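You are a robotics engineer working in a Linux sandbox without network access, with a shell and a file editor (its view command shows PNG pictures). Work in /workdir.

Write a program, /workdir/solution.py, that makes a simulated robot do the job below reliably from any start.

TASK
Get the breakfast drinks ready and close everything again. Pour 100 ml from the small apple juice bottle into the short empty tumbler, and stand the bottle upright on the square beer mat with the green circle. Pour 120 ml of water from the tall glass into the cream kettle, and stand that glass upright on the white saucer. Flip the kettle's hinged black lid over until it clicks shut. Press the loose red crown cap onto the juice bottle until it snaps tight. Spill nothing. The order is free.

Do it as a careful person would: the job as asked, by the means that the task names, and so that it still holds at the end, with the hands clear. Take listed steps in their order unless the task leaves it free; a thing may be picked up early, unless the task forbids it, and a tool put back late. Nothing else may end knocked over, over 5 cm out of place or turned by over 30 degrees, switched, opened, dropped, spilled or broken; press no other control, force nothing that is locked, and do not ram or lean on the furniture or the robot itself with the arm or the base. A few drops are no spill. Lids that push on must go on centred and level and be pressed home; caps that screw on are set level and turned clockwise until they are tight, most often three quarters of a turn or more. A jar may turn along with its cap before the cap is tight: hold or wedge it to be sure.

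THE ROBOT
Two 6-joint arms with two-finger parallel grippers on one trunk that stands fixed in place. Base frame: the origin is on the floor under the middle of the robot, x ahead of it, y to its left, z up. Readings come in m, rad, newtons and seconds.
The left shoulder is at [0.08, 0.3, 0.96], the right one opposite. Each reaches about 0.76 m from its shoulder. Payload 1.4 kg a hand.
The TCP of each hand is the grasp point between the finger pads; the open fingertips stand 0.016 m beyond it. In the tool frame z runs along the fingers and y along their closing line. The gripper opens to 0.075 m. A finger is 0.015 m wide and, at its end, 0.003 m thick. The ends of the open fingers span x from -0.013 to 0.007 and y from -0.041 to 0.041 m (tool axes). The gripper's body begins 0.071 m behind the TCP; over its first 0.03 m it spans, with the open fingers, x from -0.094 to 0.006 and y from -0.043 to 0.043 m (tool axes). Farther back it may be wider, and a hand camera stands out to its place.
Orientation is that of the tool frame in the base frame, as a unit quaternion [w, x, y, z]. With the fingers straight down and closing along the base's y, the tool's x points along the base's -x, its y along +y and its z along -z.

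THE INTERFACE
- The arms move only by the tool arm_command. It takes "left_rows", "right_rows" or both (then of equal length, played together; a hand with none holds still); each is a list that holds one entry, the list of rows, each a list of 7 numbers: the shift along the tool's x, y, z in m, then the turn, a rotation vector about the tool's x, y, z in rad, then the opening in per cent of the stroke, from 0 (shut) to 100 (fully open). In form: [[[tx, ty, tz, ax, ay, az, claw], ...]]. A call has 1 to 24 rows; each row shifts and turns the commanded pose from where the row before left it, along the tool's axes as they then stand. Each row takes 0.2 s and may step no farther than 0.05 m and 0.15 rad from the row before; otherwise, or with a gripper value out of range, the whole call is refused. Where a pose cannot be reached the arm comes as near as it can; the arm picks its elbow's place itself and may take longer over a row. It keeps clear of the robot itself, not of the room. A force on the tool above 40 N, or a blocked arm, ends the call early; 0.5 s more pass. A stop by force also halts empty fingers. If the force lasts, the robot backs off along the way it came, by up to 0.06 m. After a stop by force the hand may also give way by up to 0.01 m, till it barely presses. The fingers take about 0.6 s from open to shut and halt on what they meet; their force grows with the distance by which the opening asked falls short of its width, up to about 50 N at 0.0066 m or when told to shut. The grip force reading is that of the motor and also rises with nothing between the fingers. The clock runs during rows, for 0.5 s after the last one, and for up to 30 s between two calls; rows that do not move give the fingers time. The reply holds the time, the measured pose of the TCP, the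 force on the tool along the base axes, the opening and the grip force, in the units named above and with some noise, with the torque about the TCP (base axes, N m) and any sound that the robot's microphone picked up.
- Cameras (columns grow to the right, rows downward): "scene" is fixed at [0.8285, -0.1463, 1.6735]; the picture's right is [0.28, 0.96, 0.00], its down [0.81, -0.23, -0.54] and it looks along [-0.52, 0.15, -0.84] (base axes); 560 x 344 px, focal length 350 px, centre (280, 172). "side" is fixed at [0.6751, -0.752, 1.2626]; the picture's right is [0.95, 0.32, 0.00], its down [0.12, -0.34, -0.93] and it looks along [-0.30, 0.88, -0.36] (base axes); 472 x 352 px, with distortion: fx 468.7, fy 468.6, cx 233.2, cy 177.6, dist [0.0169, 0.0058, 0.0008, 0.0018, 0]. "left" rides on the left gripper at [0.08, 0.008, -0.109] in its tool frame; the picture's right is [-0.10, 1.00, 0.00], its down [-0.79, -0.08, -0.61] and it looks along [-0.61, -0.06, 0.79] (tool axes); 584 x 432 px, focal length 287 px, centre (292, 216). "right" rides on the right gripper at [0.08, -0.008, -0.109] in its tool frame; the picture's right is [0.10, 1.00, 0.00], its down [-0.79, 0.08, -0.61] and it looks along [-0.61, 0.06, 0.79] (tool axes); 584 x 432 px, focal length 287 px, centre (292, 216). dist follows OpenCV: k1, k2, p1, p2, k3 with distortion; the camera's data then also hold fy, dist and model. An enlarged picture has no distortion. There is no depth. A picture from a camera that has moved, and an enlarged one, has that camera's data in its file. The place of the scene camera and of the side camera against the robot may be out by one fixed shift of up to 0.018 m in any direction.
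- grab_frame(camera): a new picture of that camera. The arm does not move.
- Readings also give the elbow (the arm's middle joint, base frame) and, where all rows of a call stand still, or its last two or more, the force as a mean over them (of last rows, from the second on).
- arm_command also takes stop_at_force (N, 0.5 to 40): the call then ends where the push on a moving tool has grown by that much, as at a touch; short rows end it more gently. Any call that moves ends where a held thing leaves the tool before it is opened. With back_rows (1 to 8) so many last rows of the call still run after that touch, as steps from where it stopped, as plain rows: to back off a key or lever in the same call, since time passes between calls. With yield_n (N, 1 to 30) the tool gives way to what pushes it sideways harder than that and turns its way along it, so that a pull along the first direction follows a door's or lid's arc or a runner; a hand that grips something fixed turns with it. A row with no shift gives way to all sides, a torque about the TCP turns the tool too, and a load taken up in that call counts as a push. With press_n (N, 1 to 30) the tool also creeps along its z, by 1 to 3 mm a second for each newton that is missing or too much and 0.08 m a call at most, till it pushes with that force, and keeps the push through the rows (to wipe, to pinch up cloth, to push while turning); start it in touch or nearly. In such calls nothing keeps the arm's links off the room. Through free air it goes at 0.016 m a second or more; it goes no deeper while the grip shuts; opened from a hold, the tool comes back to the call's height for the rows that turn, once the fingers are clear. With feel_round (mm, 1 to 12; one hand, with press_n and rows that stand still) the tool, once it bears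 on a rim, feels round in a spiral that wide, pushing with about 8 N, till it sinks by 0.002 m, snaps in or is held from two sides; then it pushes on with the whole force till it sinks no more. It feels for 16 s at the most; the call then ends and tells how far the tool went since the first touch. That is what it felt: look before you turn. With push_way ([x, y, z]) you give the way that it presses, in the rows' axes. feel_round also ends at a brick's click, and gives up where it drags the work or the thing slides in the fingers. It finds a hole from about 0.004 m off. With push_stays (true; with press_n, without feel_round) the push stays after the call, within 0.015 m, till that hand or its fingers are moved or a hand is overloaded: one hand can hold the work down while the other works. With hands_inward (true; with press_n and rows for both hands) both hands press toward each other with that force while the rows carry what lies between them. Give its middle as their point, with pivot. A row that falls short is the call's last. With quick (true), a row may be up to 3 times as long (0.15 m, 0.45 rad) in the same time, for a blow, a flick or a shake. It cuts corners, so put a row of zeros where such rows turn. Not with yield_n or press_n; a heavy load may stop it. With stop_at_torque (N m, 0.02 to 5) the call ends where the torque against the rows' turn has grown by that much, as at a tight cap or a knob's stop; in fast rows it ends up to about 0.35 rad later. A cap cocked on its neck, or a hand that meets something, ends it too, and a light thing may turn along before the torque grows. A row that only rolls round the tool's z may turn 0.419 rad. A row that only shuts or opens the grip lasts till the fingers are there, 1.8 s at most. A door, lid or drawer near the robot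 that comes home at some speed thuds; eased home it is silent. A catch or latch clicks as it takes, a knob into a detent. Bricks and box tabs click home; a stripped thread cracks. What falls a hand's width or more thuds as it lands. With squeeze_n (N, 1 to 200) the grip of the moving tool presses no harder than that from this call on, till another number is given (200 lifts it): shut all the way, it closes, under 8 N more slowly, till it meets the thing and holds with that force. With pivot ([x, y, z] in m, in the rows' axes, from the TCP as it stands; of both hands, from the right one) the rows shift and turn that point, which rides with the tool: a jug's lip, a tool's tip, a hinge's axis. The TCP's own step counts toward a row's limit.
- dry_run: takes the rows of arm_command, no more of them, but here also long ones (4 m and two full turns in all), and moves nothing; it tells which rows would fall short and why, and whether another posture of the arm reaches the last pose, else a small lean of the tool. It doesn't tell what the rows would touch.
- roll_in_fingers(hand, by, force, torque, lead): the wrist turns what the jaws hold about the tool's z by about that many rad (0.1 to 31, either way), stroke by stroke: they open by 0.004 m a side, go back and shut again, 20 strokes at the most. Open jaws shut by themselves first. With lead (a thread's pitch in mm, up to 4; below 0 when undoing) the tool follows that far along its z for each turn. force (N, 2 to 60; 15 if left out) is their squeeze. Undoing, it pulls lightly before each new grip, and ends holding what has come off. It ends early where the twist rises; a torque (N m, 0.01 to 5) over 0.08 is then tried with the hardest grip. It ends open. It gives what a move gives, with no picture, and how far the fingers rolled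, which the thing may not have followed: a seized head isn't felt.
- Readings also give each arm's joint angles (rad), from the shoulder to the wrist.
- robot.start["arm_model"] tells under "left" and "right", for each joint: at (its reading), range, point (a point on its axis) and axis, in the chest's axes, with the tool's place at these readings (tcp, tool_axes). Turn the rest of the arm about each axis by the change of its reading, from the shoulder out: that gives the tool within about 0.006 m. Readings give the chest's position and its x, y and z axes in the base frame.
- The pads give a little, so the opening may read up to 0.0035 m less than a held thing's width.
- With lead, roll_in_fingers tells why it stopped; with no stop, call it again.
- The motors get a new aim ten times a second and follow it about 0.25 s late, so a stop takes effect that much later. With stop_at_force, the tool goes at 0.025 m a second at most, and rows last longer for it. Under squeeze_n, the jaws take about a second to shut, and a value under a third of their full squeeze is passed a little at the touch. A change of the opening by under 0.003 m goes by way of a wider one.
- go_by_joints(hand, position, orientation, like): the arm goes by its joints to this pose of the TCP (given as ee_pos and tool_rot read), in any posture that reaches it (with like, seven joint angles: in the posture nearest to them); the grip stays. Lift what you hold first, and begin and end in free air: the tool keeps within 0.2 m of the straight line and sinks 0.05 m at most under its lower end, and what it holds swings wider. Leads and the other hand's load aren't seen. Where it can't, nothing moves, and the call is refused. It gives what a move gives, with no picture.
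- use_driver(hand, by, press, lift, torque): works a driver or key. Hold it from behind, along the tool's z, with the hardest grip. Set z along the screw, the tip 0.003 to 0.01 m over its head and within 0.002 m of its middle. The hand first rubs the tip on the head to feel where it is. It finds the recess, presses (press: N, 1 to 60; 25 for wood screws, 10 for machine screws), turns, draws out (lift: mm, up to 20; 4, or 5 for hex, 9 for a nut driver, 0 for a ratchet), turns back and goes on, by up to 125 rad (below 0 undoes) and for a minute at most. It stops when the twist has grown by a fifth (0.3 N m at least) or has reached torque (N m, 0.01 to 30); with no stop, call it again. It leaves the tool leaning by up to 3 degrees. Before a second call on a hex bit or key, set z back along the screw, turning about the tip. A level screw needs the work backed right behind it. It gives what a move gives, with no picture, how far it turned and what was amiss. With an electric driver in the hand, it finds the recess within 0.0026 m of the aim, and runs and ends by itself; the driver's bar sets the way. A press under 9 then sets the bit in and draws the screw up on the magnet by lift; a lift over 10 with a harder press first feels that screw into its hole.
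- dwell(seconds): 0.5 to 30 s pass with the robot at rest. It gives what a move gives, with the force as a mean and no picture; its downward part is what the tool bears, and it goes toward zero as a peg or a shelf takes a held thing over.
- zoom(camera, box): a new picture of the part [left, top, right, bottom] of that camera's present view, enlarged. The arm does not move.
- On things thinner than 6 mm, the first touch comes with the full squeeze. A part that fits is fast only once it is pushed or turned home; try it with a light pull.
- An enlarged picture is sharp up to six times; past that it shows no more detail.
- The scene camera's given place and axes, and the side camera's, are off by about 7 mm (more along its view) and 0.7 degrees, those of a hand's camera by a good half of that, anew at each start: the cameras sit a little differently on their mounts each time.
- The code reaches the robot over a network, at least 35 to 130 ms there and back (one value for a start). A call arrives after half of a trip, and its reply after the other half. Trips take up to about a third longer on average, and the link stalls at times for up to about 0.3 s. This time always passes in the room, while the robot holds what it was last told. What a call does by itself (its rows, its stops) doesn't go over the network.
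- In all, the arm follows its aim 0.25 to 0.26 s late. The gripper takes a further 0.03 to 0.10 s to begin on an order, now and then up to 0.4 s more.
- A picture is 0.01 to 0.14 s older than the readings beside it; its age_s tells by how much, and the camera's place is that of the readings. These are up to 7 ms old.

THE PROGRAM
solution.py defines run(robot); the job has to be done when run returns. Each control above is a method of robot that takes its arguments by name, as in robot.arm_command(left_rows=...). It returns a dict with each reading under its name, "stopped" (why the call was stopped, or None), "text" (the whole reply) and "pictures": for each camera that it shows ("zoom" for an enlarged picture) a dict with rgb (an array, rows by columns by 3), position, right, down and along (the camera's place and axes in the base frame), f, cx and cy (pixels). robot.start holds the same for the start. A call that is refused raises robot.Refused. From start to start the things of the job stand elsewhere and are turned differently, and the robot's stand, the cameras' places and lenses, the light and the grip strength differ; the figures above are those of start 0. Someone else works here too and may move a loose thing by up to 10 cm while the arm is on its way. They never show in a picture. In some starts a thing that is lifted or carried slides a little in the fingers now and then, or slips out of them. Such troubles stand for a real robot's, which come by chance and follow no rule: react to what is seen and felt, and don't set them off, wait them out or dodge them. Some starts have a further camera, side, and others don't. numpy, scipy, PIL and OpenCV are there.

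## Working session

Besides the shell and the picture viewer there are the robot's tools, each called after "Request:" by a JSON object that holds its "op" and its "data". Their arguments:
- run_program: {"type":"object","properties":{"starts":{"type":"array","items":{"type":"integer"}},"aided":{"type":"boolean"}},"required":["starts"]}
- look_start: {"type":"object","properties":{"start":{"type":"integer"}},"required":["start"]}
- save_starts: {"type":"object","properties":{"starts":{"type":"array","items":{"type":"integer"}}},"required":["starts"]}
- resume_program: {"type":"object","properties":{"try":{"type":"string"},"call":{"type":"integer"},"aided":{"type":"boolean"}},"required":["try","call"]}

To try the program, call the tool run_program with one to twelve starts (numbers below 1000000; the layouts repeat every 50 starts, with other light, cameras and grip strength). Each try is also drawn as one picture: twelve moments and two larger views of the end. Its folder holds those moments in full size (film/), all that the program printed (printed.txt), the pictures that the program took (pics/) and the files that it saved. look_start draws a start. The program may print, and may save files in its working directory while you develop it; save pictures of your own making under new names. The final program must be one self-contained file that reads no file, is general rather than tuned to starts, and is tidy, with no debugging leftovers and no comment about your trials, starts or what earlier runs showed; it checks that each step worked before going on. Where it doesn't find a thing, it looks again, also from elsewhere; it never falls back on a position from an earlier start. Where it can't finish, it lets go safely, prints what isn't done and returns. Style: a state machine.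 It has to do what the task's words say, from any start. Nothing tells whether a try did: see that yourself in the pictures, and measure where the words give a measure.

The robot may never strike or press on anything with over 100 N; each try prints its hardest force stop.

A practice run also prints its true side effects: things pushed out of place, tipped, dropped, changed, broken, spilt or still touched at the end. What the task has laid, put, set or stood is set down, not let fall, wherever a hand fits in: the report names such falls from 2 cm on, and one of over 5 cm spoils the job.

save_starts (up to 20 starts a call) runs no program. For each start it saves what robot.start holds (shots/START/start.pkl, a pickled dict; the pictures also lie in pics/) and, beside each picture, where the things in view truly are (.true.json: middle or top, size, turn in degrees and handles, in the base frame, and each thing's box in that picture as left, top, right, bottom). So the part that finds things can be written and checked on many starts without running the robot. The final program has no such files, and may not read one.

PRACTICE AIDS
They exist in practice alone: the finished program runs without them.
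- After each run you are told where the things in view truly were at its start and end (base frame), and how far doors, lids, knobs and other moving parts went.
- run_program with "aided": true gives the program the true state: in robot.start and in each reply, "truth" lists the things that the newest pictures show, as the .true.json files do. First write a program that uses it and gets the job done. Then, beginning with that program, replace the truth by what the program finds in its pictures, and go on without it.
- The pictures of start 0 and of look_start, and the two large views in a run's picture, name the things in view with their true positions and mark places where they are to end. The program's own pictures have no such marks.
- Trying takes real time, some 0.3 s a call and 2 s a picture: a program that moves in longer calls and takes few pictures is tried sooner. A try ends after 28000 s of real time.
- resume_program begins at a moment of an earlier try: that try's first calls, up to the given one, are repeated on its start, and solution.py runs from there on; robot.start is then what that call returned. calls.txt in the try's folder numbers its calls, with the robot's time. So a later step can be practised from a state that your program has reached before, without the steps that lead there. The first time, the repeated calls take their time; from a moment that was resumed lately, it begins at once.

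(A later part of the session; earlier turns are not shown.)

```bash
cd /workdir && cat src/d_arm.py src/g_table.py
```

```text
# ---------------------------------------------------------------------------------------------------------------
# Driving an arm. Its joints are springs with friction, so each command leads the goal by the sag that the load will
# cause and by the drag of each joint that has to move.
# ---------------------------------------------------------------------------------------------------------------

SAG = 1 / np.array([80.0, 80.0, 80.0, 10.0, 10.0, 10.0])
FLEX = np.array([0.001, 0.001, 0.001, 0.006, 0.012, 0.012])
DRAG = rad([0.17, 0.5, 0.27, 0.2, 0.27, 0.24])
ROW_TIME, ROW_STEP, ROW_TURN, MOST_ROWS = 0.2, 0.048, 0.145, 24
NARROWING = 0.005
PARKED = {"left": rad([48, -27, 110, 70, -4, 7]), "right": rad([-48, -27, 110, 70, 4, -7])}


class Trouble(Exception):
    """A step cannot go on as planned."""


class Arm:
    """One arm with its gripper.

    goal and tool: where the tool should be and where it truly is; aim and reading: the same as the robot has them.
    """

    def __init__(self, robot, hand):
        self.robot, self.hand = robot, hand
        self.chain = self.nominal = Chain(hand)
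        self.opening, self.trim, self.drag, self.sense = STROKE, np.zeros(6), DRAG, np.zeros(6)
        self.held = self.grip = self.first_grip = self.first_width = self.way_out = None
        self.weight, self.slipped, self.heard = 0.0, False, ""
        self.take(robot.start)
        self.goal = self.aim = self.reading

    def take(self, reply):
        w, x, y, z = reply[self.hand + "_tool_rot"]
        self.reading = pose(reply[self.hand + "_ee_pos"], Rotation.from_quat([x, y, z, w]).as_matrix())
        self.motors, self.width = self.nominal.joints(self.reading), reply[self.hand + "_width"]
        self.posture = list(reply[self.hand + "_joint angles"])
        self.heard += " ".join(line for line in reply["text"].splitlines() if "heard" in line)
        if self.held and self.width < self.first_width - NARROWING:
            self.report_slip()

    def hold(self, name, grip):
        self.held, self.grip, self.first_grip, self.first_width, self.slipped = name, grip, grip, self.width, False

    def report_slip(self):
        if not self.slipped:
            self.slipped = True
            raise Trouble(f"the {self.held} slipped in the fingers")

    @property
    def load_point(self):
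        return apply(self.grip, [0.065 * UP])[0] if self.held in VESSELS else np.array([0, 0, FINGER_END])

    @property
    def joints(self):
        return self.motors - self.weight * FLEX * self.chain.lever_arms(self.motors, self.load_point)

    @property
    def tool(self):
        return self.chain.tool(self.joints)

    @property
    def parked(self):
        return np.abs(self.chain.joints(self.goal) - PARKED[self.hand]).max() < 0.01

    @property
    def borne(self):
        """The weight that the hand truly bears, by how far the joints hang under their aim."""
        give = SAG * self.chain.lever_arms(self.joints, self.load_point)
        return (self.nominal.joints(self.aim) - self.drag * self.sense - self.motors) @ give / (give @ give)

    def use(self, chain):
        self.goal, self.chain = chain.tool(self.chain.joints(self.goal)), chain

    def balls(self):
        return hand_balls(max(self.width, self.opening))

    def load(self):
        return balls_in_hand(self.held, self.grip) if self.held in VESSELS else NO_BALLS

    def body(self, load):
        """Balls in the base frame that cover the arm as it stands."""
        return np.column_stack(self.chain.balls(self.joints, np.vstack([hand_balls(self.width), load])))

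    def aims_for(self, goals, weights):
        joints = self.chain.joints(goals)
        lead = self.trim + np.reshape(weights, (-1, 1)) * self.chain.lever_arms(joints, self.load_point) * (SAG + FLEX)
        for row, move in zip(lead, np.diff(joints, axis=0, prepend=self.chain.joints(self.goal)[None])):
            self.sense = np.clip(self.sense + move / 0.0005, -1, 1)
            row += self.drag * self.sense
        self.goal, self.weight = goals[-1], weights[-1]
        return self.nominal.tool(np.clip(joints + lead, JOINT_LOW, JOINT_HIGH))

    def send(self, aims):
        """Rows to these aims. The robot may take the sag under a load for a block; then it is given its aim again."""
        aims, at, blocks = densify(np.concatenate([[self.aim], aims]), ROW_STEP, ROW_TURN), 0, 0
        while at < len(aims) - 1:
            part = aims[at:at + MOST_ROWS + 1]
            steps = np.linalg.inv(part[:-1]) @ part[1:]
            claw = np.full(len(steps), 100 * self.opening / STROKE)
            rows = np.column_stack([steps[:, :3, 3], rotvec(steps[:, :3, :3]), claw])
            reply = self.robot.arm_command(**{self.hand + "_rows": [rows.tolist()]})
            blocked = re.search(r"row (\d+).*blocked", reply["stopped"] or "")
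            at += int(blocked[1]) if blocked else len(rows)
            self.aim = aims[at]
            self.take(reply)
            if blocked and self.weight > 0 and blocks < 2:
                blocks += 1
                self.go_to(self.aim)
            elif reply["stopped"]:
                self.goal, self.aim = self.tool, self.reading
                self.hop(self.goal)
                raise Trouble(reply["stopped"])

    def go_to(self, aim):
        x, y, z, w = Rotation.from_matrix(aim[:3, :3]).as_quat().tolist()
        reply = self.robot.go_by_joints(hand=self.hand, position=aim[:3, 3].tolist(), orientation=[w, x, y, z],
                                        like=self.posture)
        self.aim = aim
        self.take(reply)

    def hop(self, goal, weight=None):
        """A short move that gives the robot its aim outright, where rows only tell how the aim changes."""
        aims = self.aims_for(goal[None], [self.weight if weight is None else weight])
        try:
            self.go_to(aims[0])
        except self.robot.Refused:
            self.send(aims)

    def relax(self):
        """Stays where it is, with no load."""
        self.weight = 0.0
        self.reset_trim()
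        self.hop(self.tool)

    def follow(self, path, speed=0.2, spin=0.6, weight=None):
        """Goes smoothly from the present goal through the poses, while the load changes to the given weight."""
        path = np.concatenate([[self.goal], path])
        first, last = self.weight, self.weight if weight is None else weight
        distance, angle = gap_between(path[:-1], path[1:])
        marks = np.r_[0, np.cumsum(np.maximum(distance / speed, angle / spin) / ROW_TIME + 1e-6)]
        marks *= max(1, abs(last - first) / marks[-1])
        calls = int(np.ceil(marks[-1] / 21))
        length = marks[-1] / calls
        count = int(np.ceil(length)) + (2 if length > 1.5 else 0)
        ease = np.minimum(1, np.minimum(np.arange(1, count + 1), np.arange(count, 0, -1)) / 3)
        for call in range(calls):
            done = length * (call + np.cumsum(ease) / ease.sum())
            at = np.interp(done, marks, np.arange(len(path)))
            index = np.minimum(at.astype(int), len(path) - 2)
            goals = blend(path[index], path[index + 1], at - index)
            self.send(self.aims_for(goals, first + (last - first) * done / marks[-1]))

    def travel(self, path):
        self.reset_trim()
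        self.follow(path, *((0.14, 0.5) if self.held in VESSELS else (0.2, 0.68)))

    def swing_to(self, joints):
        self.follow(self.chain.tool(np.linspace(self.chain.joints(self.goal), joints, 20)[1:]), spin=0.68)

    def rebase(self):
        """Takes the present pose as the goal, and learns from the miss how far each joint has to be led."""
        miss = self.chain.joints(self.goal) - self.joints
        lead = self.trim + self.drag * self.sense + miss
        self.drag = np.clip(self.drag + miss * self.sense / 2, DRAG / 4, DRAG)
        self.trim, self.goal = lead - self.drag * self.sense, self.tool

    def reset_trim(self):
        self.trim, self.drag = np.zeros(6), DRAG

    def settle(self, within=0.002, tries=3):
        goal = self.goal
        for _ in range(tries):
            distance, angle = gap_between(goal, self.tool)
            if distance < within and angle < 0.01:
                break
            self.rebase()
            self.hop(goal)

    def rest(self, seconds=0.5):
        self.take(self.robot.dwell(seconds=seconds))

    def open_to(self, opening):
        self.opening = opening
        self.send([self.aim] * 4)


# ---------------------------------------------------------------------------------------------------------------
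# What the robot knows of the table, and the looks by which it keeps that knowledge true.
# ---------------------------------------------------------------------------------------------------------------

SURVEY = {"left": rad([[34, 22, 80, 76, -58, -91], [1, 26, 63, 74, -38, -108], [-12, -12, 103, 74, -35, -51],
                       [-16, -8, 98, 73, 20, 41], [-31, 5, 76, 73, 8, 104]]),
          "right": rad([[15, 17, 54, 74, -4, -78], [38, 22, 45, 76, -8, -75], [77, -3, 110, 76, -31, -53],
                        [18, 9, 82, 78, 49, 17], [14, 19, 63, 74, 44, 107]])}
TABLE_MIDDLE, TABLE_REACH = np.array([0.52, 0.06, TABLE_Z]), (0.34, 0.44)
STRAY = 0.1
SLIDES, SWINGS = np.array([0, 0.025]), rad(np.arange(-16, 17, 2))
MOST_SLIDE, MOST_SWING = 0.018, rad(12)
EXTENTS = {"kettle": (0.14, 0.19), "bottle": (0.095, 0.11), "glass": (0.075, 0.1), "tumbler": (0.044, 0.08),
           "saucer": (0, 0.09), "mat": (0, 0.08), "cap": (0, 0.06)}


class Table:
    """things: the poses of all that stands on the table; doubted: the things that may have been moved since."""

    def __init__(self, robot, arms):
        self.robot, self.arms = robot, arms
        self.rig = Rig({hand: arm.motors for hand, arm in arms.items()})
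        self.lenses = {camera: self.view_of(camera, robot.start["pictures"][camera]) for camera in self.rig.mounts}
        self.things, self.doubted, self.lid_angle, self.far = {}, set(), LID_OPEN, 0.0

    def place(self, name):
        return self.things[name][:3, 3]

    def seat(self, stand):
        return self.place(stand) + SEAT_HEIGHTS[stand] * UP

    def under(self, place):
        """The stands that lie right under a place."""
        return [stand for stand in SEAT_HEIGHTS if np.linalg.norm((self.place(stand) - place)[:2]) < SAUCER_RADIUS]

    def pose_of(self, name):
        held = [arm.tool @ arm.grip for arm in self.arms.values() if arm.held == name]
        return held[0] if held else self.things[name]

    def note(self, name, frame):
        self.things[name], self.far = frame, max(self.far, frame[0, 3] + 0.07)
        self.doubted.discard(name)

    def other_arm(self, hand):
        return self.arms["left" if hand == "right" else "right"]

    def space(self, hand, without=()):
        posts = []
        for name in sorted(set(self.things) - set(without)):
            own = posts_of(name, self.things[name], None if "lid" in without else self.lid_angle)
            posts += widened(own, STRAY * (name in self.doubted))
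        other = self.other_arm(hand)
        balls = np.column_stack(other.chain.balls(other.joints, np.vstack([ROUGH_HAND, other.load()[:6]])))
        return Space(self.arms[hand].chain, posts + [[x, y, 0, z, z, r + 0.02] for x, y, z, r in balls], self.far)

    def way(self, arm, goal):
        path = self.space(arm.hand).route(arm.goal, goal, arm.balls(), arm.load())
        if path is None:
            raise Trouble(f"no free way for the {arm.hand} hand")
        return path

    def travel(self, arm, goal):
        arm.travel(self.way(arm, goal))

    def approach(self, arm, goal, name):
        """Takes a hand near a thing and tells whether that has been moved; it looks first from where it is safe."""
        path, posts = self.way(arm, goal), widened(posts_of(name, self.things[name], self.lid_angle), STRAY)
        halt = (post_distance(*arm.chain.balls(arm.chain.joints(path), arm.balls()), posts) < 0).argmax()
        if halt > 1:
            arm.travel(path[:halt])
            if self.confirm(name, needed=False):
                return True
        arm.travel(path[halt:] if halt > 1 else path)
        arm.settle(0.003, 1)
        return self.confirm(name)

    def park(self, arm):
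        if not arm.parked:
            self.travel(arm, arm.chain.tool(PARKED[arm.hand]))

    def view_of(self, camera, picture):
        view = View(camera, picture)
        if camera in SIDE:
            view.joints, view.on_tool = self.arms[camera].joints, np.linalg.inv(self.arms[camera].reading) @ view.given
        view.robot_balls = np.vstack([arm.body(NO_BALLS) for arm in self.arms.values()])
        self.rig.place([view])
        return view

    def whole_view(self, camera):
        return self.view_of(camera, self.robot.grab_frame(camera=camera)["pictures"][camera])

    def views_round(self, cameras, place, radius):
        """Enlarged pictures of a ball, from those of the cameras that have it in sight."""
        views = []
        for camera in cameras:
            lens = self.lenses[camera]
            lens.joints = self.arms[camera].joints if camera in SIDE else None
            self.rig.place([lens])
            pixel, half = lens.project(place), max(radius * lens.scale(place), 20)
            if lens.inside(pixel, -0.3 * half) and lens.local(place)[2] > 0.05:
                box = np.clip([pixel - half, pixel + half], 0, lens.size).round().astype(int).ravel().tolist()
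                views.append(self.view_of(camera, self.robot.zoom(camera=camera, box=box)["pictures"]["zoom"]))
        return views

    def close_views(self, name, cameras):
        height, radius = EXTENTS[name]
        return self.views_round(cameras, apply(self.pose_of(name), [height * UP])[0], radius)

    def cameras(self):
        return ["scene"] + [hand for hand, arm in self.arms.items() if not arm.parked]

    def blockers(self, name):
        """Balls that cover the other vessels, whose edges are not to be taken for those of this thing."""
        blockers, known = [NO_BALLS], set(self.things) | {arm.held for arm in self.arms.values()}
        for other in sorted(known & set(VESSELS) - {name} - self.doubted):
            heights = np.linspace(0.015, VESSELS[other].height - 0.015, 6)
            axis = apply(self.pose_of(other), heights[:, None] * UP)
            blockers.append(np.column_stack([axis, VESSELS[other].outer_radius(heights) + 0.002]))
            if other == "kettle":
                lid = lid_posts(self.things[other], self.lid_angle)
                blockers.append([[x, y, z, padding + 0.003] for x, y, _, z, _, padding in lid])
        return np.vstack(blockers)

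    def locate(self, name, views, around, reach):
        blockers = self.blockers(name)
        if name == "tumbler" and reach[0] > STRAY and "mat" in self.things:
            blockers = np.vstack([blockers, [*self.place("mat"), MAT_CIRCLE + 0.005]])
        frame, agreement, seen = fit(views, partial(outline, name), pose(around), [*reach, 0, 0, 0, 0], blockers)
        say('      locate', name, dump('locate', name=name, views=views, around=around, reach=reach, blockers=blockers, lid=self.lid_angle), [v.name for v in views], 'reach', reach[0], 'moved', mm(frame[:3, 3] - around), 'q %.2f seen %.2f' % (agreement, seen), 'err', true_error(name, frame))
        return frame, agreement, seen

    def turn_kettle(self, frame, views, most):
        """The kettle's pose, turned by up to so much till its handle and lid suit the views."""
        reach = [0, 0, 0, 0, 0, most * PIVOT[2]]
        frame = fit(views, partial(fittings, self.lid_angle), frame, reach, self.blockers("kettle"))[0]
        say('      kettle yaw %.1f' % np.degrees(bearing(frame[:3, 0])), 'most %.0f' % np.degrees(most), 'err', true_error('kettle', frame))
        return frame

    def survey(self, lean):
        """Looks at the table from all round, finds everything and calibrates the cameras and the arms on it."""
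        views, sightings, self.things = [self.whole_view("scene")], [], {}
        for hand, arm in self.arms.items():
            for joints in SURVEY[hand] - lean * np.array([0, 1, -0.5, 0, 0, 0]):
                arm.swing_to(joints)
                views.append(self.whole_view(hand))
            arm.swing_to(PARKED[hand])
        for name, (_, height) in DISCS.items():
            spots = [(view, spot_disc(view, name)) for view in views]
            spots = [(view, place) for view, place in spots if place is not None]
            if len(spots) < 2:
                raise Trouble(f"the {name} is not to be seen")
            self.things[name] = pose(min((place for _, place in spots), key=lambda place: sum(
                np.linalg.norm(place - other) for _, other in spots)))
            sightings += [(view, name, height * UP, view.project(place + height * UP), 1.0) for view, place in spots
                          if np.linalg.norm(place - self.place(name)) < 0.12]
        self.rig, self.things, _ = calibrate(self.rig, self.things, sightings)
        self.rig.place(views)
        for name in ("kettle", "glass", "tumbler", "bottle"):
            self.things[name], agreement, seen = self.locate(name, views, TABLE_MIDDLE, TABLE_REACH)
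            if agreement < 0.3 or seen < 2:
                raise Trouble(f"the {name} is not to be seen")
            if name == "kettle":
                self.things[name] = self.turn_kettle(self.things[name], views, np.pi)
        sightings = [sighting for name, frame in self.things.items() for sighting in sightings_of(
            name, frame, views[1:] + self.close_views(name, ["scene"]), self.blockers(name))]
        self.rig, things, fitting = calibrate(self.rig, self.things, sightings)
        say('   survey fitting %.2f of %d' % (fitting, len(sightings)), {n: true_error(n, f) for n, f in things.items()})
        if fitting < 0.7:
            raise Trouble("the pictures do not agree with each other")
        for name, frame in things.items():
            self.note(name, frame)
        for hand, arm in self.arms.items():
            arm.use(self.rig.chains[hand])

    def post_lookout(self, name, spread, former):
        """Sends an idle hand to look at a thing and at what lies so far round it. Returns that arm, or None."""
        height, _ = EXTENTS[name]
        ring = heading(np.arange(8) * np.pi / 4) * (spread + 0.035)
        points = self.pose_of(name)[:3, 3] + np.vstack([ring + 0.01 * UP, ring + 2 * height * UP])
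        options = []
        for arm in [arm for arm in self.arms.values() if arm.parked and not arm.held]:
            blockers = np.vstack([self.blockers(name), self.other_arm(arm.hand).body(NO_BALLS)])
            camera = self.lenses[arm.hand].on_tool
            options.append((*plan_lookout(self.space(arm.hand), camera, arm.balls(), points, blockers, former), arm))
        for tool, _, arm in sorted(options, key=lambda option: -option[1]):
            say('   lookout', name, arm.hand, 'merit %.2f' % _, tool[:3, 3])
            former.append((tool @ self.lenses[arm.hand].on_tool)[:3, 3])
            if self.space(arm.hand).route(arm.goal, tool, arm.balls()) is not None:
                self.travel(arm, tool)
                return arm
        return None

    def confirm(self, name, needed=True):
        """Makes sure of where a thing stands, unless it is hidden and not needed. Tells whether it has been moved."""
        known = self.place(name)
        if name not in self.doubted:
            views, blockers = self.close_views(name, self.cameras() if needed else ["scene"]), self.blockers(name)
            here, seen = presence(name, pose(known), views, blockers)
            elsewhere, _ = presence(name, self.locate(name, views, known, (0.035, 0.035))[0], views, blockers)
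            say('      presence', name, 'q %.2f seen %.2f ratio %.2f' % (here / max(seen, 0.01), seen, here / max(elsewhere, 0.01)))
            if here > max(0.13, 0.3 * seen, 0.9 * elsewhere) or (seen < 0.7 and not needed):
                return False
        self.seek(name)
        return np.linalg.norm(self.place(name) - known) > 0.005

    def seek(self, name):
        """Finds a thing that may have been moved, from as many sides as that takes."""
        self.doubted.add(name)
        height, radius = EXTENTS[name]
        views, former = self.views_round(self.cameras(), self.place(name) + height * UP, radius + STRAY), []
        for reach in (1.3 * STRAY, 1.3 * STRAY, 3 * STRAY):
            lookout = self.post_lookout(name, reach / 2, former)
            views += [self.whole_view(lookout.hand)] if lookout else []
            frame, agreement, _ = self.locate(name, views, self.place(name), (reach, reach))
            if agreement > 0.25:
                close = self.views_round(self.cameras(), frame[:3, 3] + height * UP, radius) + views
                place = self.locate(name, close, frame[:3, 3], (0.008, 0.008))[0][:3, 3]
                frame = pose(place, self.things[name][:3, :3])
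                score, seen = presence(name, frame, close, self.blockers(name))
                say('      found', name, 'q %.2f seen %.2f' % (score / max(seen, 0.01), seen))
                if seen > 1.2 and score > (0.55 if name in DISCS else 0.4) * seen:
                    if name == "kettle" and np.linalg.norm(place - self.place(name)) > 0.015:
                        frame = self.turn_kettle(frame, close, np.pi if seen > 0.8 * len(close) else np.pi / 4)
                    self.note(name, frame)
            if lookout:
                self.park(lookout)
            if name not in self.doubted:
                return
        raise Trouble(f"the {name} is not to be found")

    def review(self, needed=()):
        """Checks what is needed next and what a hand could knock over. Tells whether anything has been moved."""
        return any([self.confirm(name, name in needed) for name in list(self.things)
                    if name in needed or name in VESSELS or name in self.doubted])

    def gauge(self, name, span, least=0, most=0):
        """The millilitres in a vessel, or None. Least and most: how many looks by a hand join the scene camera's."""
        frame, former = self.pose_of(name), []
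        views = self.close_views(name, ["scene"])
        for looks in range(most + 1):
            volume = read_volume(name, frame, views, span, self.blockers(name)) if looks >= least else None
            lookout = self.post_lookout(name, 0, former) if volume is None and looks < most else None
            if lookout:
                views += self.close_views(name, [lookout.hand])
                self.park(lookout)
            elif volume is not None:
                return volume
        return None

    def check_grip(self, arm):
        """Looks whether an upright vessel has swung or slid in the fingers; an error of the arm only shifts it."""
        name, place = arm.held, self.pose_of(arm.held)[:3, 3]
        swings, slides = (values.ravel() for values in np.meshgrid(SWINGS, SLIDES))
        grips = pose(axes=rot_about(1, swings)) @ arm.first_grip @ pose(-slides[:, None] * UP)
        shifts = grid([0.006, 0.006], 0.0015)[:, None, None]
        oddness = 800 * (shifts ** 2).sum((-1, -2)) + 0.34 * np.abs(swings) + 3 * slides
        for view in self.close_views(name, ["scene"]):
            edges = outline(name, arm.tool @ grips, view.camera[:3, 3], 48)
            edge_map = EdgeMap(view, place, 0.0008, self.blockers(name))
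            scores, seen = np.array(edge_map.agreement(*edges, shifts * view.scale(place))) / edges[2].shape[-1]
            best = np.unravel_index((scores - oddness).argmax(), scores.shape)
            say('      grip', name, dump('grip', name=name, views=[view], held=self.pose_of(name), first=arm.tool @ arm.first_grip, tool=arm.tool, blockers=self.blockers(name)), 'swing %.0f slide %.0f' % (np.degrees(swings[best[1]]), 1e3 * slides[best[1]]), 'q %.2f seen %.2f' % (scores[best] / max(seen[best], 0.01), seen[best]), 'err', true_error(name, arm.tool @ grips[best[1]], True))
            if seen[best] > 0.5 and scores[best] > 0.4 * seen[best]:
                arm.grip = grips[best[1]]
                if slides[best[1]] >= MOST_SLIDE or abs(swings[best[1]]) >= MOST_SWING:
                    arm.report_slip()
```

```bash
cd /workdir && cat src/c_planning.py src/b_things.py
```

```text
# ---------------------------------------------------------------------------------------------------------------
# Planning: every choice of a pose or a path is the one with the most room to things, robot and joint limits.
# ---------------------------------------------------------------------------------------------------------------

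AMPLE, TIGHT, LEAST_MERIT = 0.035, 0.006, -0.02
GRIP_DEPTH = 0.005
APPROACH = 0.085
HOVER = 0.06
DROOP = 0.045
CLUTTER_HEIGHT = 0.15
ROBOT_POSTS = [[-0.05, 0, 0.035, 0, 2, 0], [0.06, 0.3, 0.05, 0, 0.99, 0], [0.06, -0.3, 0.05, 0, 0.99, 0]]
GRIPS = {"bottle": [(15, 0.084), (21, 0.082), (27, 0.084), (32, 0.088)],
         "glass": [(20, 0.08), (27, 0.08), (10, 0.11), (15, 0.095), (25, 0.095), (35, 0.1), (45, 0.11)]}
CAP_PITCHES = rad([0, 12, 20])
CAP_OPENING = 0.05


def balls_in_hand(name, grip):
    """The balls of a vessel in the tool frame; grip is the vessel's pose in that frame."""
    balls = VESSELS[name].balls()
    return np.column_stack([apply(grip, balls[:, :3]), balls[:, 3]])


def post_distance(centres, radii, posts):
    posts = np.asarray(posts, np.float32)
    centres = centres.astype(np.float32)[..., None, :]
    out = np.hypot(centres[..., 0] - posts[:, 0], centres[..., 1] - posts[:, 1]) - posts[:, 2]
    over = np.maximum(posts[:, 3] - centres[..., 2], centres[..., 2] - posts[:, 4])
    distance = np.hypot(np.maximum(out, 0), np.maximum(over, 0)) + np.minimum(np.maximum(out, over), 0) - posts[:, 5]
    return (distance.min(-1) - radii).min(-1)


class Space:
    """What one arm has to keep clear of. The table beyond x = far counts as cluttered."""

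    def __init__(self, chain, posts, far):
        self.chain, self.posts, self.far = chain, ROBOT_POSTS + posts, far

    def room(self, tools, balls, load=NO_BALLS, resting=False, reaching_down=0):
        """Least distance for each tool pose. A resting load and the first few balls may touch the table."""
        joints, slack = self.chain.solve(tools.reshape(-1, 4, 4))
        room = np.minimum(slack * 0.2, 0.1)
        on_tool = np.vstack([balls, load])
        reachable = np.flatnonzero(slack > 0)
        for part in np.array_split(reachable, len(reachable) // 300 + 1):
            centres, radii = self.chain.balls(joints[part], on_tool)
            x, y, z = np.moveaxis(centres, -1, 0)
            floor = z - TABLE_Z
            floor[:, :reaching_down] = 1
            if resting:
                floor[:, len(balls):len(on_tool)] = 1
            crossbar = np.hypot(np.maximum(x - 0.15, 0), np.maximum(z - 0.865, 0))
            clutter = np.maximum(np.minimum(self.far - x, 0.65 - np.abs(y)), z - TABLE_Z - CLUTTER_HEIGHT)
            fixed = (np.minimum.reduce([floor + 0.008, crossbar, clutter + 0.01]) - radii).min(-1)
            shoulder, elbow, _, _ = self.chain.links(joints[part])
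            along = unit(elbow - shoulder)[:, None]
            offset = centres[:, :len(on_tool)] - shoulder[:, None]
            offset -= along * np.clip((offset * along).sum(-1, keepdims=True), 0, UPPER_ARM)
            own = (np.linalg.norm(offset, axis=-1) - on_tool[:, 3]).min(-1) - 0.045
            room[part] = np.minimum.reduce([room[part], fixed, own, post_distance(centres, radii, self.posts)])
        return room.reshape(tools.shape[:-2])

    def route(self, start, goal, balls, load=NO_BALLS):
        """The poses of a short, free path, or None. With a load the tool goes straight and turns about the vertical."""
        rng, level = np.random.default_rng(0), len(load) > 0
        ends = self.room(np.array([start, goal]), balls, load)

        def poses_of(corners):
            if level:
                return densify(corners, 0.015, 0.1)
            joints = self.chain.joints(np.array(corners))
            counts = (np.abs(np.diff(joints, axis=0)) @ [30, 30, 25, 15, 12, 8]).astype(int) + 2
            return self.chain.tool(np.vstack([np.linspace(a, b, n) for a, b, n in zip(joints, joints[1:], counts)]))

        def shortfall(poses):
            wanted = np.full(len(poses), 0.03)
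            for end, room in zip((start, goal), ends):
                distance, angle = gap_between(poses, end)
                wanted = np.minimum(wanted, room - 0.003 + 0.15 * (distance + 0.1 * angle))
            if np.abs(np.diff(self.chain.joints(poses), axis=0)).max(initial=0) > 0.6:
                return 1.0
            return (wanted - self.room(poses, balls, load)).max()

        def raised(frame, height):
            return shifted(frame, UP * max(0, height - frame[2, 3]))

        heights = max(start[2, 3], goal[2, 3]) + np.array([0, 0.04, 0.08, 0.13, 0.19])
        paths = [[start, goal]] + [[start, raised(start, h), raised(goal, h), goal] for h in heights]
        middles = blend(start, goal, rng.uniform(0.1, 0.9, 800))
        turns = rng.normal(0, 0.45, (800, 3)) * (UP if level else 1)
        middles = pose(middles[:, :3, 3] + rng.normal([-0.03, 0, 0.06], [0.1, 0.1, 0.07], (800, 3)),
                       rot(turns) @ middles[:, :3, :3])
        for middle in middles[self.room(middles, balls, load) > 0.03][:90]:
            first, last = (raised(end, min(middle[2, 3], end[2, 3] + rng.uniform(-0.1, 0.25))) for end in (start, goal))
            paths.append([start, first, middle, last, goal])
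        paths.sort(key=lambda path: np.dot([1, 0.1], np.sum(gap_between(np.array(path[:-1]), np.array(path[1:])), 1)))
        best, least = None, 0.018
        reachable = (path for path in paths if self.chain.solve(np.array(path[1:-1] or [goal]))[1].min() > 0)
        for poses in map(poses_of, reachable):
            lack = shortfall(poses)
            if lack <= 0:
                return poses
            if lack < least:
                best, least = poses, lack
        return best


def worth(room):
    """What a clearance is worth: no more once it is ample, and much less once it is tight."""
    return np.minimum(room, AMPLE) + 3 * np.minimum(room - TIGHT, 0)


def search(merit_of, low, high, count):
    """The best parameters between two bounds, by sampling and narrowing in; also their merit."""
    rng = np.random.default_rng(0)
    low, high = np.array(low, float), np.array(high, float)
    samples = rng.uniform(low, high, (count, len(low)))
    for spread in (0.12, 0.08, 0.08, 0.04, 0.04, 0.02):
        best = samples[np.argsort(-merit_of(samples))[:12]]
        samples = np.vstack([best, np.repeat(best, 20, 0) + rng.normal(0, spread, (240, len(low))) * (high - low)])
        samples = np.clip(samples, low, high)
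    merits = merit_of(samples)
    return samples[merits.argmax()], merits.max()


def side_grip(pitch, height):
    """A vessel's pose in the tool frame when it is gripped from the side at this height."""
    axes = tool_axes(0, pitch)
    return np.linalg.inv(pose(UP * height + GRIP_DEPTH * axes[:, 2], axes))


def top_grip(pitch):
    """The cap's pose in the tool frame when it is gripped from above, with the fingertips on the table."""
    return pose([-0.003, 0, FINGER_END - 0.0015], rot_about(1, np.pi + pitch))


def standing_tools(place, grip, yaws):
    """Tool poses that hold a thing upright at a place."""
    return pose(place, rot_about(2, yaws)) @ np.linalg.inv(grip)


def plan_stand(space, name, place, grip):
    """The best tool pose at a standing vessel, the shift to where the open hand is clear of it, and the merit."""
    vessel = VESSELS[name]
    yaws, slopes = (grid.ravel() for grid in np.meshgrid(rad(np.arange(-130, 131, 5.0)), [0.3, 0.8, 1.6, 4.0]))
    tools = standing_tools(place, grip, yaws)
    over_top = place[2] + vessel.height + 0.045 - tools[:, 2, 3]
    aways = (UP * slopes[:, None] - heading(yaws)) * np.minimum(APPROACH, over_top / slopes)[:, None]
    outward = shifted(tools[:, None], np.linspace(0, 1, 5)[:, None] * aways[:, None])
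    upward = shifted(tools[:, None], np.array([0, HOVER / 2, HOVER])[:, None] * UP)
    own_posts = posts_of(name, pose(place), None)
    room = np.minimum.reduce([
        space.room(outward, hand_balls()).min(1),
        space.room(upward, hand_balls(2 * vessel.radius), balls_in_hand(name, grip), resting=True).min(1),
        post_distance(apply(outward, BODY_BALLS[:, :3]), BODY_BALLS[:, 3], own_posts).min(1) + 0.012])
    merit = worth(room) - 0.003 * np.abs(space.chain.joints(tools)[:, 4]) - 0.001 * np.abs(slopes - 0.8)
    best = merit.argmax()
    return tools[best], aways[best], merit[best]


def plan_cap(space, place, grip):
    """The best tool pose that holds the cap level at a place; also its merit."""
    tools = standing_tools(place, grip, rad(np.arange(-180, 180, 5.0)))
    upward = shifted(tools[:, None], np.array([0, 0.025, 0.05])[:, None] * UP)
    room = space.room(upward, hand_balls(CAP_OPENING), reaching_down=6)
    merit = np.minimum(room.min(1), AMPLE) - 0.003 * np.abs(space.chain.joints(tools)[:, 5])
    return tools[merit.argmax()], merit.max()


def plan_capping(table):
    """The merit, the hand and the grip that serve best to take the cap and set it on; upright fingers are preferred."""
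    mouth, options = table.place("bottle") + VESSELS["bottle"].height * UP, []
    for hand in SIDE:
        for pitch in CAP_PITCHES:
            grip = top_grip(pitch)
            merit = min(plan_cap(table.space(hand, ["cap"]), table.place("cap"), grip)[1],
                        plan_cap(table.space(hand, ["cap", "bottle"]), mouth, grip)[1])
            options.append((merit - 0.05 * pitch, (merit, hand, grip)))
    return max(options, key=lambda option: option[0])[1]


class Pour:
    """Poses of a vessel that tilts toward a receiver, with its lip over the receiver once it is ready to flow.

    way: the direction of the tilt; turn: the hand's yaw from it; gap: the lip's height over the rim; aside: how far
    the stream falls beside the middle; unwind: how far the hand yaws back as the vessel comes upright.
    The stream is thrown the farther the more the vessel tilts. As drips fall behind it, it is aimed as far
    ahead as a margin to the rim allows.
    """

    LOWERING, RIM_MARGIN = rad(12), 0.038

    def __init__(self, drink, place, choice, merit=None):
        self.drink, self.place, self.choice, self.merit = drink, place, choice, merit
        self.vessel, self.receiver = VESSELS[drink.vessel], VESSELS[drink.receiver]
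        self.way, self.turn, self.gap, self.aside, self.unwind = np.moveaxis(choice, -1, 0)

    def vessel_pose(self, tilt):
        toward, across, ready = heading(self.way), heading(self.way + np.pi / 2), self.drink.ready_tilt

        def axes_at(angle, spin):
            return rot(across * np.asarray(angle)[..., None]) @ rot_about(2, self.way + self.turn + spin)

        flowing = np.maximum(tilt, ready)
        lip = self.vessel.mouth * heading(-self.turn) + self.vessel.height * UP
        over = self.receiver.height + self.gap + 0.03 * np.maximum(1 / np.tan(flowing), 0)
        thrown = np.interp(flowing, rad([66, 90]), [0.07, 0.225]) * np.sqrt(2 * self.gap / 9.81)
        ahead = self.receiver.bores[-1] - self.RIM_MARGIN - np.abs(self.aside) / 3 - thrown
        aim = self.place + ahead[..., None] * toward + self.aside[..., None] * across + over[..., None] * UP
        foot = aim - (axes_at(flowing, 0) @ lip[..., None])[..., 0]
        lift = np.asarray(np.interp(tilt, [0, ready - self.LOWERING, ready], [0.05, 0.025, 0]))
        return pose(foot + lift[..., None] * UP, axes_at(tilt, self.unwind * np.clip(1 - tilt / ready, 0, 1)))


def stream_room(drink, grip, turns):
    """How far the hand keeps from the stream, for each of its turns from the direction of the tilt."""
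    vessel = VESSELS[drink.vessel]
    balls, lips = hand_balls(2 * vessel.radius), vessel.mouth * heading(-turns) + vessel.height * UP
    axes = rot_about(1, drink.most_tilt - rad(8)) @ rot_about(2, turns)
    from_lips = apply(np.linalg.inv(grip), balls[:, :3]) - lips[:, None]
    ahead, aside, above = np.moveaxis(from_lips @ np.swapaxes(axes, 1, 2), -1, 0)
    distances = np.linalg.norm([np.minimum(ahead - 0.012, 0), aside, np.maximum(above, 0)], axis=0) - balls[:, 3]
    return distances.min(-1) - 0.45 * vessel.mouth


def plan_pour(space, drink, place, grip, former=None):
    """The best way to pour from a held vessel into the receiver at a place, or the former way while that is as good."""
    ready, most = drink.ready_tilt, drink.most_tilt
    tilts = np.array([0, ready - Pour.LOWERING, 0, ready / 3, 2 * ready / 3, ready, (ready + most) / 2, most])
    drooping = np.arange(len(tilts)) < 2
    balls, load = hand_balls(2 * VESSELS[drink.vessel].radius), balls_in_hand(drink.vessel, grip)
    leeway = 0.8 * (VESSELS[drink.receiver].bores[-1] - 0.028)

    def merit_of(choices):
        tools = Pour(drink, place, choices[:, None]).vessel_pose(tilts) @ np.linalg.inv(grip)
        joints, slack = space.chain.solve(tools[:, 2:])
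        good = (slack.min(1) > 0) & (np.abs(np.diff(joints, axis=1)).max((1, 2)) < 1.2)
        room = -0.2 + 0.1 * np.minimum(slack.min(1), 0)
        drooped = shifted(tools[good], -DROOP * drooping[:, None] * UP)
        room[good] = (space.room(drooped, balls, load) + 0.02 * drooping).min(1)
        way, turn, gap, aside, unwind = choices.T
        change = np.abs(np.sin((way - drink.way) / 2)) if drink.pulses else 0
        handward = np.maximum(-aside * np.sin(turn) + 0.15 * leeway, 0)
        return (worth(np.minimum(room, 0.022)) + 0.017 + np.minimum(stream_room(drink, grip, turn) - 0.009, 0)
                - 0.12 * (gap - 0.02) - 0.1 * np.abs(aside) - 0.5 * handward - 0.035 * np.abs(np.cos(turn) - 0.3)
                - 0.003 * np.abs(joints[:, -1, 4]) - 0.003 * np.abs(unwind) - 0.015 * change)

    if former and merit_of(former.choice[None])[0] > min(former.merit - 0.002, 0.015):
        return Pour(drink, place, former.choice, former.merit)
    low, high = [-np.pi, rad(-130), 0.015, -leeway, -0.8], [np.pi, rad(130), 0.18, leeway, 0.8]
    return Pour(drink, place, *search(merit_of, low, high, 10000))


def plan_transfer(table, drink):
    """The merit, the hand and the side grip that serve best to take, pour and set down a vessel."""
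    name, options = drink.vessel, []
    places = [table.place(name), table.seat(drink.stand)]
    for hand in SIDE:
        free = table.space(hand, [name])
        for pitch, height in GRIPS[name]:
            grip = side_grip(rad(pitch), height)
            ends = [plan_stand(table.space(hand, [name] + table.under(place)), name, place, grip)[2]
                    for place in places]
            options.append((ends, hand, grip, free))
    best = (-np.inf, None, None)
    for ends, hand, grip, free in sorted(options, key=lambda option: -min(option[0])):
        if 0.8 * min(ends) + 0.2 * AMPLE > best[0] + 0.002:
            merits = ends + [plan_pour(free, drink, table.place(drink.receiver), grip).merit]
            best = max(best, (0.8 * min(merits) + 0.2 * np.mean(merits), hand, grip), key=lambda option: option[0])
    return best


def lid_stroke(kettle, choice, angles):
    """Tool poses whose shut fingertips lie on the lid's top at these angles.

    choice: the touched spot (from the hinge, to the side), the tool's yaw and pitch at first and at last, its roll.
    """
    reach, aside, yaw, pitch, last_yaw, last_pitch, roll = np.moveaxis(choice, -1, 0)
    done = np.clip(1 - angles / LID_OPEN, 0, 1)
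    axes = tool_axes(yaw + done * (last_yaw - yaw), pitch + done * (last_pitch - pitch), roll)
    lid, spot = lid_frame(kettle, angles), np.stack([-reach, aside, 0 * reach + LID_TOP + 0.004], -1)
    return lid @ pose(spot, np.swapaxes(lid[..., :3, :3], -1, -2) @ axes) @ pose([0.003, 0, 0.004 - FINGER_END])


def plan_lid(space, kettle):
    """The best stroke that folds the lid shut, in a space without the lid; also its merit."""
    angles = np.r_[LID_BEHIND, np.linspace(LID_OPEN, 0, 5)]
    to_lid = np.linalg.inv(lid_frame(kettle, np.minimum(angles, LID_OPEN)))
    balls = hand_balls(0)[4:]
    lid = [[-LID_MIDDLE, 0, LID_RADIUS, LID_TOP - LID_THICKNESS, LID_TOP, 0], [*LID_KNOB[:2], 0.013, 0, 0.028, 0]]

    def merit_of(choices):
        tools = lid_stroke(kettle, choices[:, None], angles)
        joints, slack = space.chain.solve(tools)
        good = (slack.min(1) > 0) & (np.abs(np.diff(joints, axis=1)).max((1, 2)) < 0.7)
        room = np.full(len(choices), -0.2)
        from_lid = post_distance(apply(to_lid @ tools[good], balls[:, :3]), balls[:, 3], lid)
        room[good] = np.minimum(space.room(tools[good], balls) + 0.01, from_lid + 0.012).min(1)
        reach, aside, yaw, pitch, last_yaw, last_pitch, roll = choices.T
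        on_lid = np.minimum(LID_RADIUS - np.hypot(reach - LID_MIDDLE, aside),
                            np.hypot(reach + LID_KNOB[0], aside) - 0.008)
        return (np.minimum(room, AMPLE) + 2 * np.minimum(on_lid - 0.018, 0) + 0.2 * reach + 0.006 * np.sin(last_pitch)
                - 0.004 * (np.abs(last_yaw - yaw) + np.abs(last_pitch - pitch)) - 0.001 * np.abs(roll))

    return search(merit_of, [0.055, -0.036, -1.9, -0.1, -1.9, 0.3, -1.9], [0.095, 0.036, 1.9, 1.5, 1.9, 1.5, 1.9], 5000)


def plan_lookout(space, camera, balls, points, blockers, former):
    """A tool pose from which the hand's camera sees the points well and otherwise than from the former places."""
    middle = points.mean(0)

    def cameras_of(choices):
        way, rise, distance, roll = choices.T
        axes = tool_axes(way, rise, roll)
        return pose(middle - distance[:, None] * axes[..., 2], axes @ rot_about(0, -0.35))

    def merit_of(choices):
        cameras = cameras_of(choices)
        room = space.room(cameras @ np.linalg.inv(camera), balls)
        eyes = cameras[room > 0, :3, 3]
        rays, to_balls = points - eyes[:, None], blockers[:, :3] - eyes[:, None]
        ahead = unit(rays) @ np.swapaxes(to_balls, 1, 2)
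        crossed = (to_balls ** 2).sum(-1)[:, None] - ahead ** 2 < blockers[:, 3] ** 2
        covered = (crossed & (ahead > 0) & (ahead < np.linalg.norm(rays, axis=-1)[..., None])).any(-1)
        local = rays @ cameras[room > 0, :3, :3]
        hidden = np.ones(len(choices))
        hidden[room > 0] = (covered | (np.abs(local[..., :2]) > [0.95, 0.7] * local[..., 2:]).any(-1)).mean(-1)
        way, rise, distance, _ = choices.T
        glare = np.clip(np.cos(way) * np.cos(rise) - 0.35, 0, 1)
        repeated = sum(np.exp(-np.linalg.norm(cameras[:, :3, 3] - place, axis=-1) / 0.15) for place in former)
        return (60 * np.minimum(room - AMPLE, 0) - 2 * hidden - glare - repeated
                - 0.7 * np.abs(rise - 0.8) - 0.5 * distance)

    choice, merit = search(merit_of, [-np.pi, 0.45, 0.25, -np.pi], [np.pi, 1.35, 0.75, np.pi], 8000)
    return cameras_of(choice[None])[0] @ np.linalg.inv(camera), merit


# ---------------------------------------------------------------------------------------------------------------
# The things on the table. Profiles are rows of (height, radius); a thing's place is the middle of its foot.
# ---------------------------------------------------------------------------------------------------------------

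WEIR = 0.59


def segment(radius, cut):
    """The area of a circle beyond a line at this distance from its middle."""
    cut = np.clip(cut / radius, -1, 1)
    return radius ** 2 * (np.arccos(cut) - cut * np.sqrt(1 - cut ** 2))


class Vessel:
    """A body of revolution that holds liquid."""

    def __init__(self, outer, inner):
        self.outer, self.inner = np.array(outer), np.array(inner)
        self.height, self.mouth = self.outer[-1]
        self.radius = self.outer[:, 1].max()
        self.levels = np.linspace(self.inner[0, 0], self.height, 150)
        self.bores = np.interp(self.levels, *self.inner.T)
        self.slice_ml = 1e6 * (self.levels[1] - self.levels[0])

    def outer_radius(self, height):
        return np.interp(height, *self.outer.T)

    def bore(self, height):
        return np.interp(height, *self.inner.T)

    def volume(self, level):
        """Millilitres in the upright vessel when filled to this height above its foot."""
        areas = np.pi * self.bores ** 2
        return np.interp(level, self.levels, (np.cumsum(areas) - areas / 2 - areas[0] / 2) * self.slice_ml)

    def holds(self, tilt, head=0.0):
        """The millilitres in the vessel at a tilt while the surface stands so high over the lip."""
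        cuts = self.bores[-1] - (self.height - self.levels) / np.tan(tilt) - head / np.sin(tilt)
        return segment(self.bores, cuts).sum(-1) * self.slice_ml

    def onset(self, volume):
        """The tilt at which so many millilitres begin to run out."""
        tilts = rad(np.arange(100, 30, -1.0))
        return np.interp(volume, self.holds(tilts[:, None]), tilts)

    def poured(self, volume, tilts, seconds):
        """The millilitres that have run over the lip, as over a weir, after each of these tilts has lasted so long."""
        heads, mouth, out = np.linspace(0, 0.05, 26), self.bores[-1], [0.0]
        flows = 1e6 * WEIR * segment(mouth, mouth - heads) * np.sqrt(9.81 * heads)
        for tilt in tilts:
            head = np.interp(volume - out[-1], self.holds(tilt, heads[:, None]), heads)
            out.append(out[-1] + seconds * np.interp(np.sqrt(head), np.sqrt(heads), flows ** 0.25) ** 4)
        return np.array(out[1:])

    def balls(self):
        """Balls (x, y, z, radius) that cover the vessel: along its axis and round its foot and mouth."""
        heights = np.linspace(0.028, self.height - self.mouth, 6)
        core = np.column_stack([0 * heights, 0 * heights, heights, self.outer_radius(heights)])
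        ring = heading(np.arange(8) * np.pi / 4)
        edges = [np.column_stack([ring * (r - 0.006) + UP * h, np.full(8, 0.007)])
                 for h, r in ((0.006, self.outer[1, 1]), (self.height - 0.006, self.mouth))]
        return np.vstack([core] + edges)


VESSELS = {
    "bottle": Vessel([(0, 0.025), (0.004, 0.0278), (0.097, 0.0278), (0.12, 0.0235), (0.14, 0.0178), (0.158, 0.013),
                      (0.19, 0.0125)],
                     [(0.006, 0.0252), (0.097, 0.0252), (0.12, 0.021), (0.14, 0.0152), (0.158, 0.0104),
                      (0.19, 0.0098)]),
    "glass": Vessel([(0, 0.0275), (0.002, 0.0286), (0.15, 0.0304)], [(0.0135, 0.0265), (0.15, 0.0282)]),
    "tumbler": Vessel([(0, 0.0345), (0.002, 0.0357), (0.088, 0.0394)], [(0.015, 0.0336), (0.088, 0.0373)]),
    "kettle": Vessel([(0, 0.076), (0.016, 0.078), (0.196, 0.06)], [(0.02, 0.075), (0.196, 0.057)]),
}
GRIP_WIDTHS = {"bottle": 0.0554, "glass": 0.059, "cap": 0.0285}
EMPTY_WEIGHTS = {"bottle": 2.35, "glass": 2.8}
SEAT_HEIGHTS = {"mat": 0.002, "saucer": 0.006}
MAT_HEIGHT, MAT_CIRCLE = 0.003, 0.036
SAUCER_RADIUS, SAUCER_HEIGHT = 0.06, 0.014
CAP_RADIUS, CAP_HEIGHT = 0.0148, 0.008
LID_OPEN, LID_RADIUS, LID_MIDDLE, LID_TOP, LID_THICKNESS = rad(82), 0.056, 0.0575, 0.006, 0.012
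LID_BEHIND = rad(112)
LID_HINGE = np.array([0.0615, 0.0, 0.199])
LID_KNOB = np.array([-0.0745, 0.0, 0.02])
HANDLE, HANDLE_RADIUS = np.array([[0.075, 0, 0.18], [0.12, 0, 0.174], [0.126, 0, 0.058], [0.085, 0, 0.046]]), 0.0105
SWITCH = 0.111 * heading(rad(-60)) + 0.022 * UP


def lid_frame(kettle, angle):
    """Frame at the hinge, z out of the lid's top, the lid along -x. The kettle's own x points to its handle."""
    return kettle @ pose(LID_HINGE, rot_about(1, angle))


def posts_of(name, frame, lid_angle):
    """Upright rounded cylinders (x, y, radius, bottom, top, padding) that cover a thing."""
    x, y, z = frame[:3, 3]
    if name == "bottle":
        steps = [(0.028, 0.11), (0.025, 0.128), (0.021, 0.145), (0.016, 0.194)]
    elif name == "kettle":
        steps = [(0.078, 0.06), (0.073, 0.12), (0.067, 0.16), (0.063, 0.196)]
    elif name in VESSELS:
        steps = [(VESSELS[name].radius, VESSELS[name].height)]
    else:
        steps = {"saucer": [(SAUCER_RADIUS, SAUCER_HEIGHT)], "cap": [(CAP_RADIUS, CAP_HEIGHT)], "mat": []}[name]
    posts = [[x, y, radius, z, z + top, 0] for radius, top in steps]
    if name == "kettle":
        parts = apply(frame, [[0.125, 0, 0], [0.1, 0, 0], [0.078, 0, 0], [-0.06, 0, 0], SWITCH])
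        spans = [(0.014, 0.04, 0.19), (0.014, 0.03, 0.197), (0.014, 0.03, 0.197), (0.019, 0.16, 0.196),
                 (0.022, 0, 0.035)]
        posts += [[p[0], p[1], radius, z + low, z + top, 0] for p, (radius, low, top) in zip(parts, spans)]
        if lid_angle is not None:
            posts += lid_posts(frame, lid_angle)
    return posts


def widened(posts, by):
    return [[x, y, radius + by, *rest] for x, y, radius, *rest in posts]


def lid_posts(kettle, angle):
    ring = np.vstack([0.046 * heading(np.arange(14) * np.pi / 7), 0.022 * heading(np.arange(6) * np.pi / 3)])
    points = apply(lid_frame(kettle, angle), np.vstack([ring - [LID_MIDDLE, 0, 0], LID_KNOB]))
    return [[x, y, 0, z, z, 0.011] for x, y, z in points]
```

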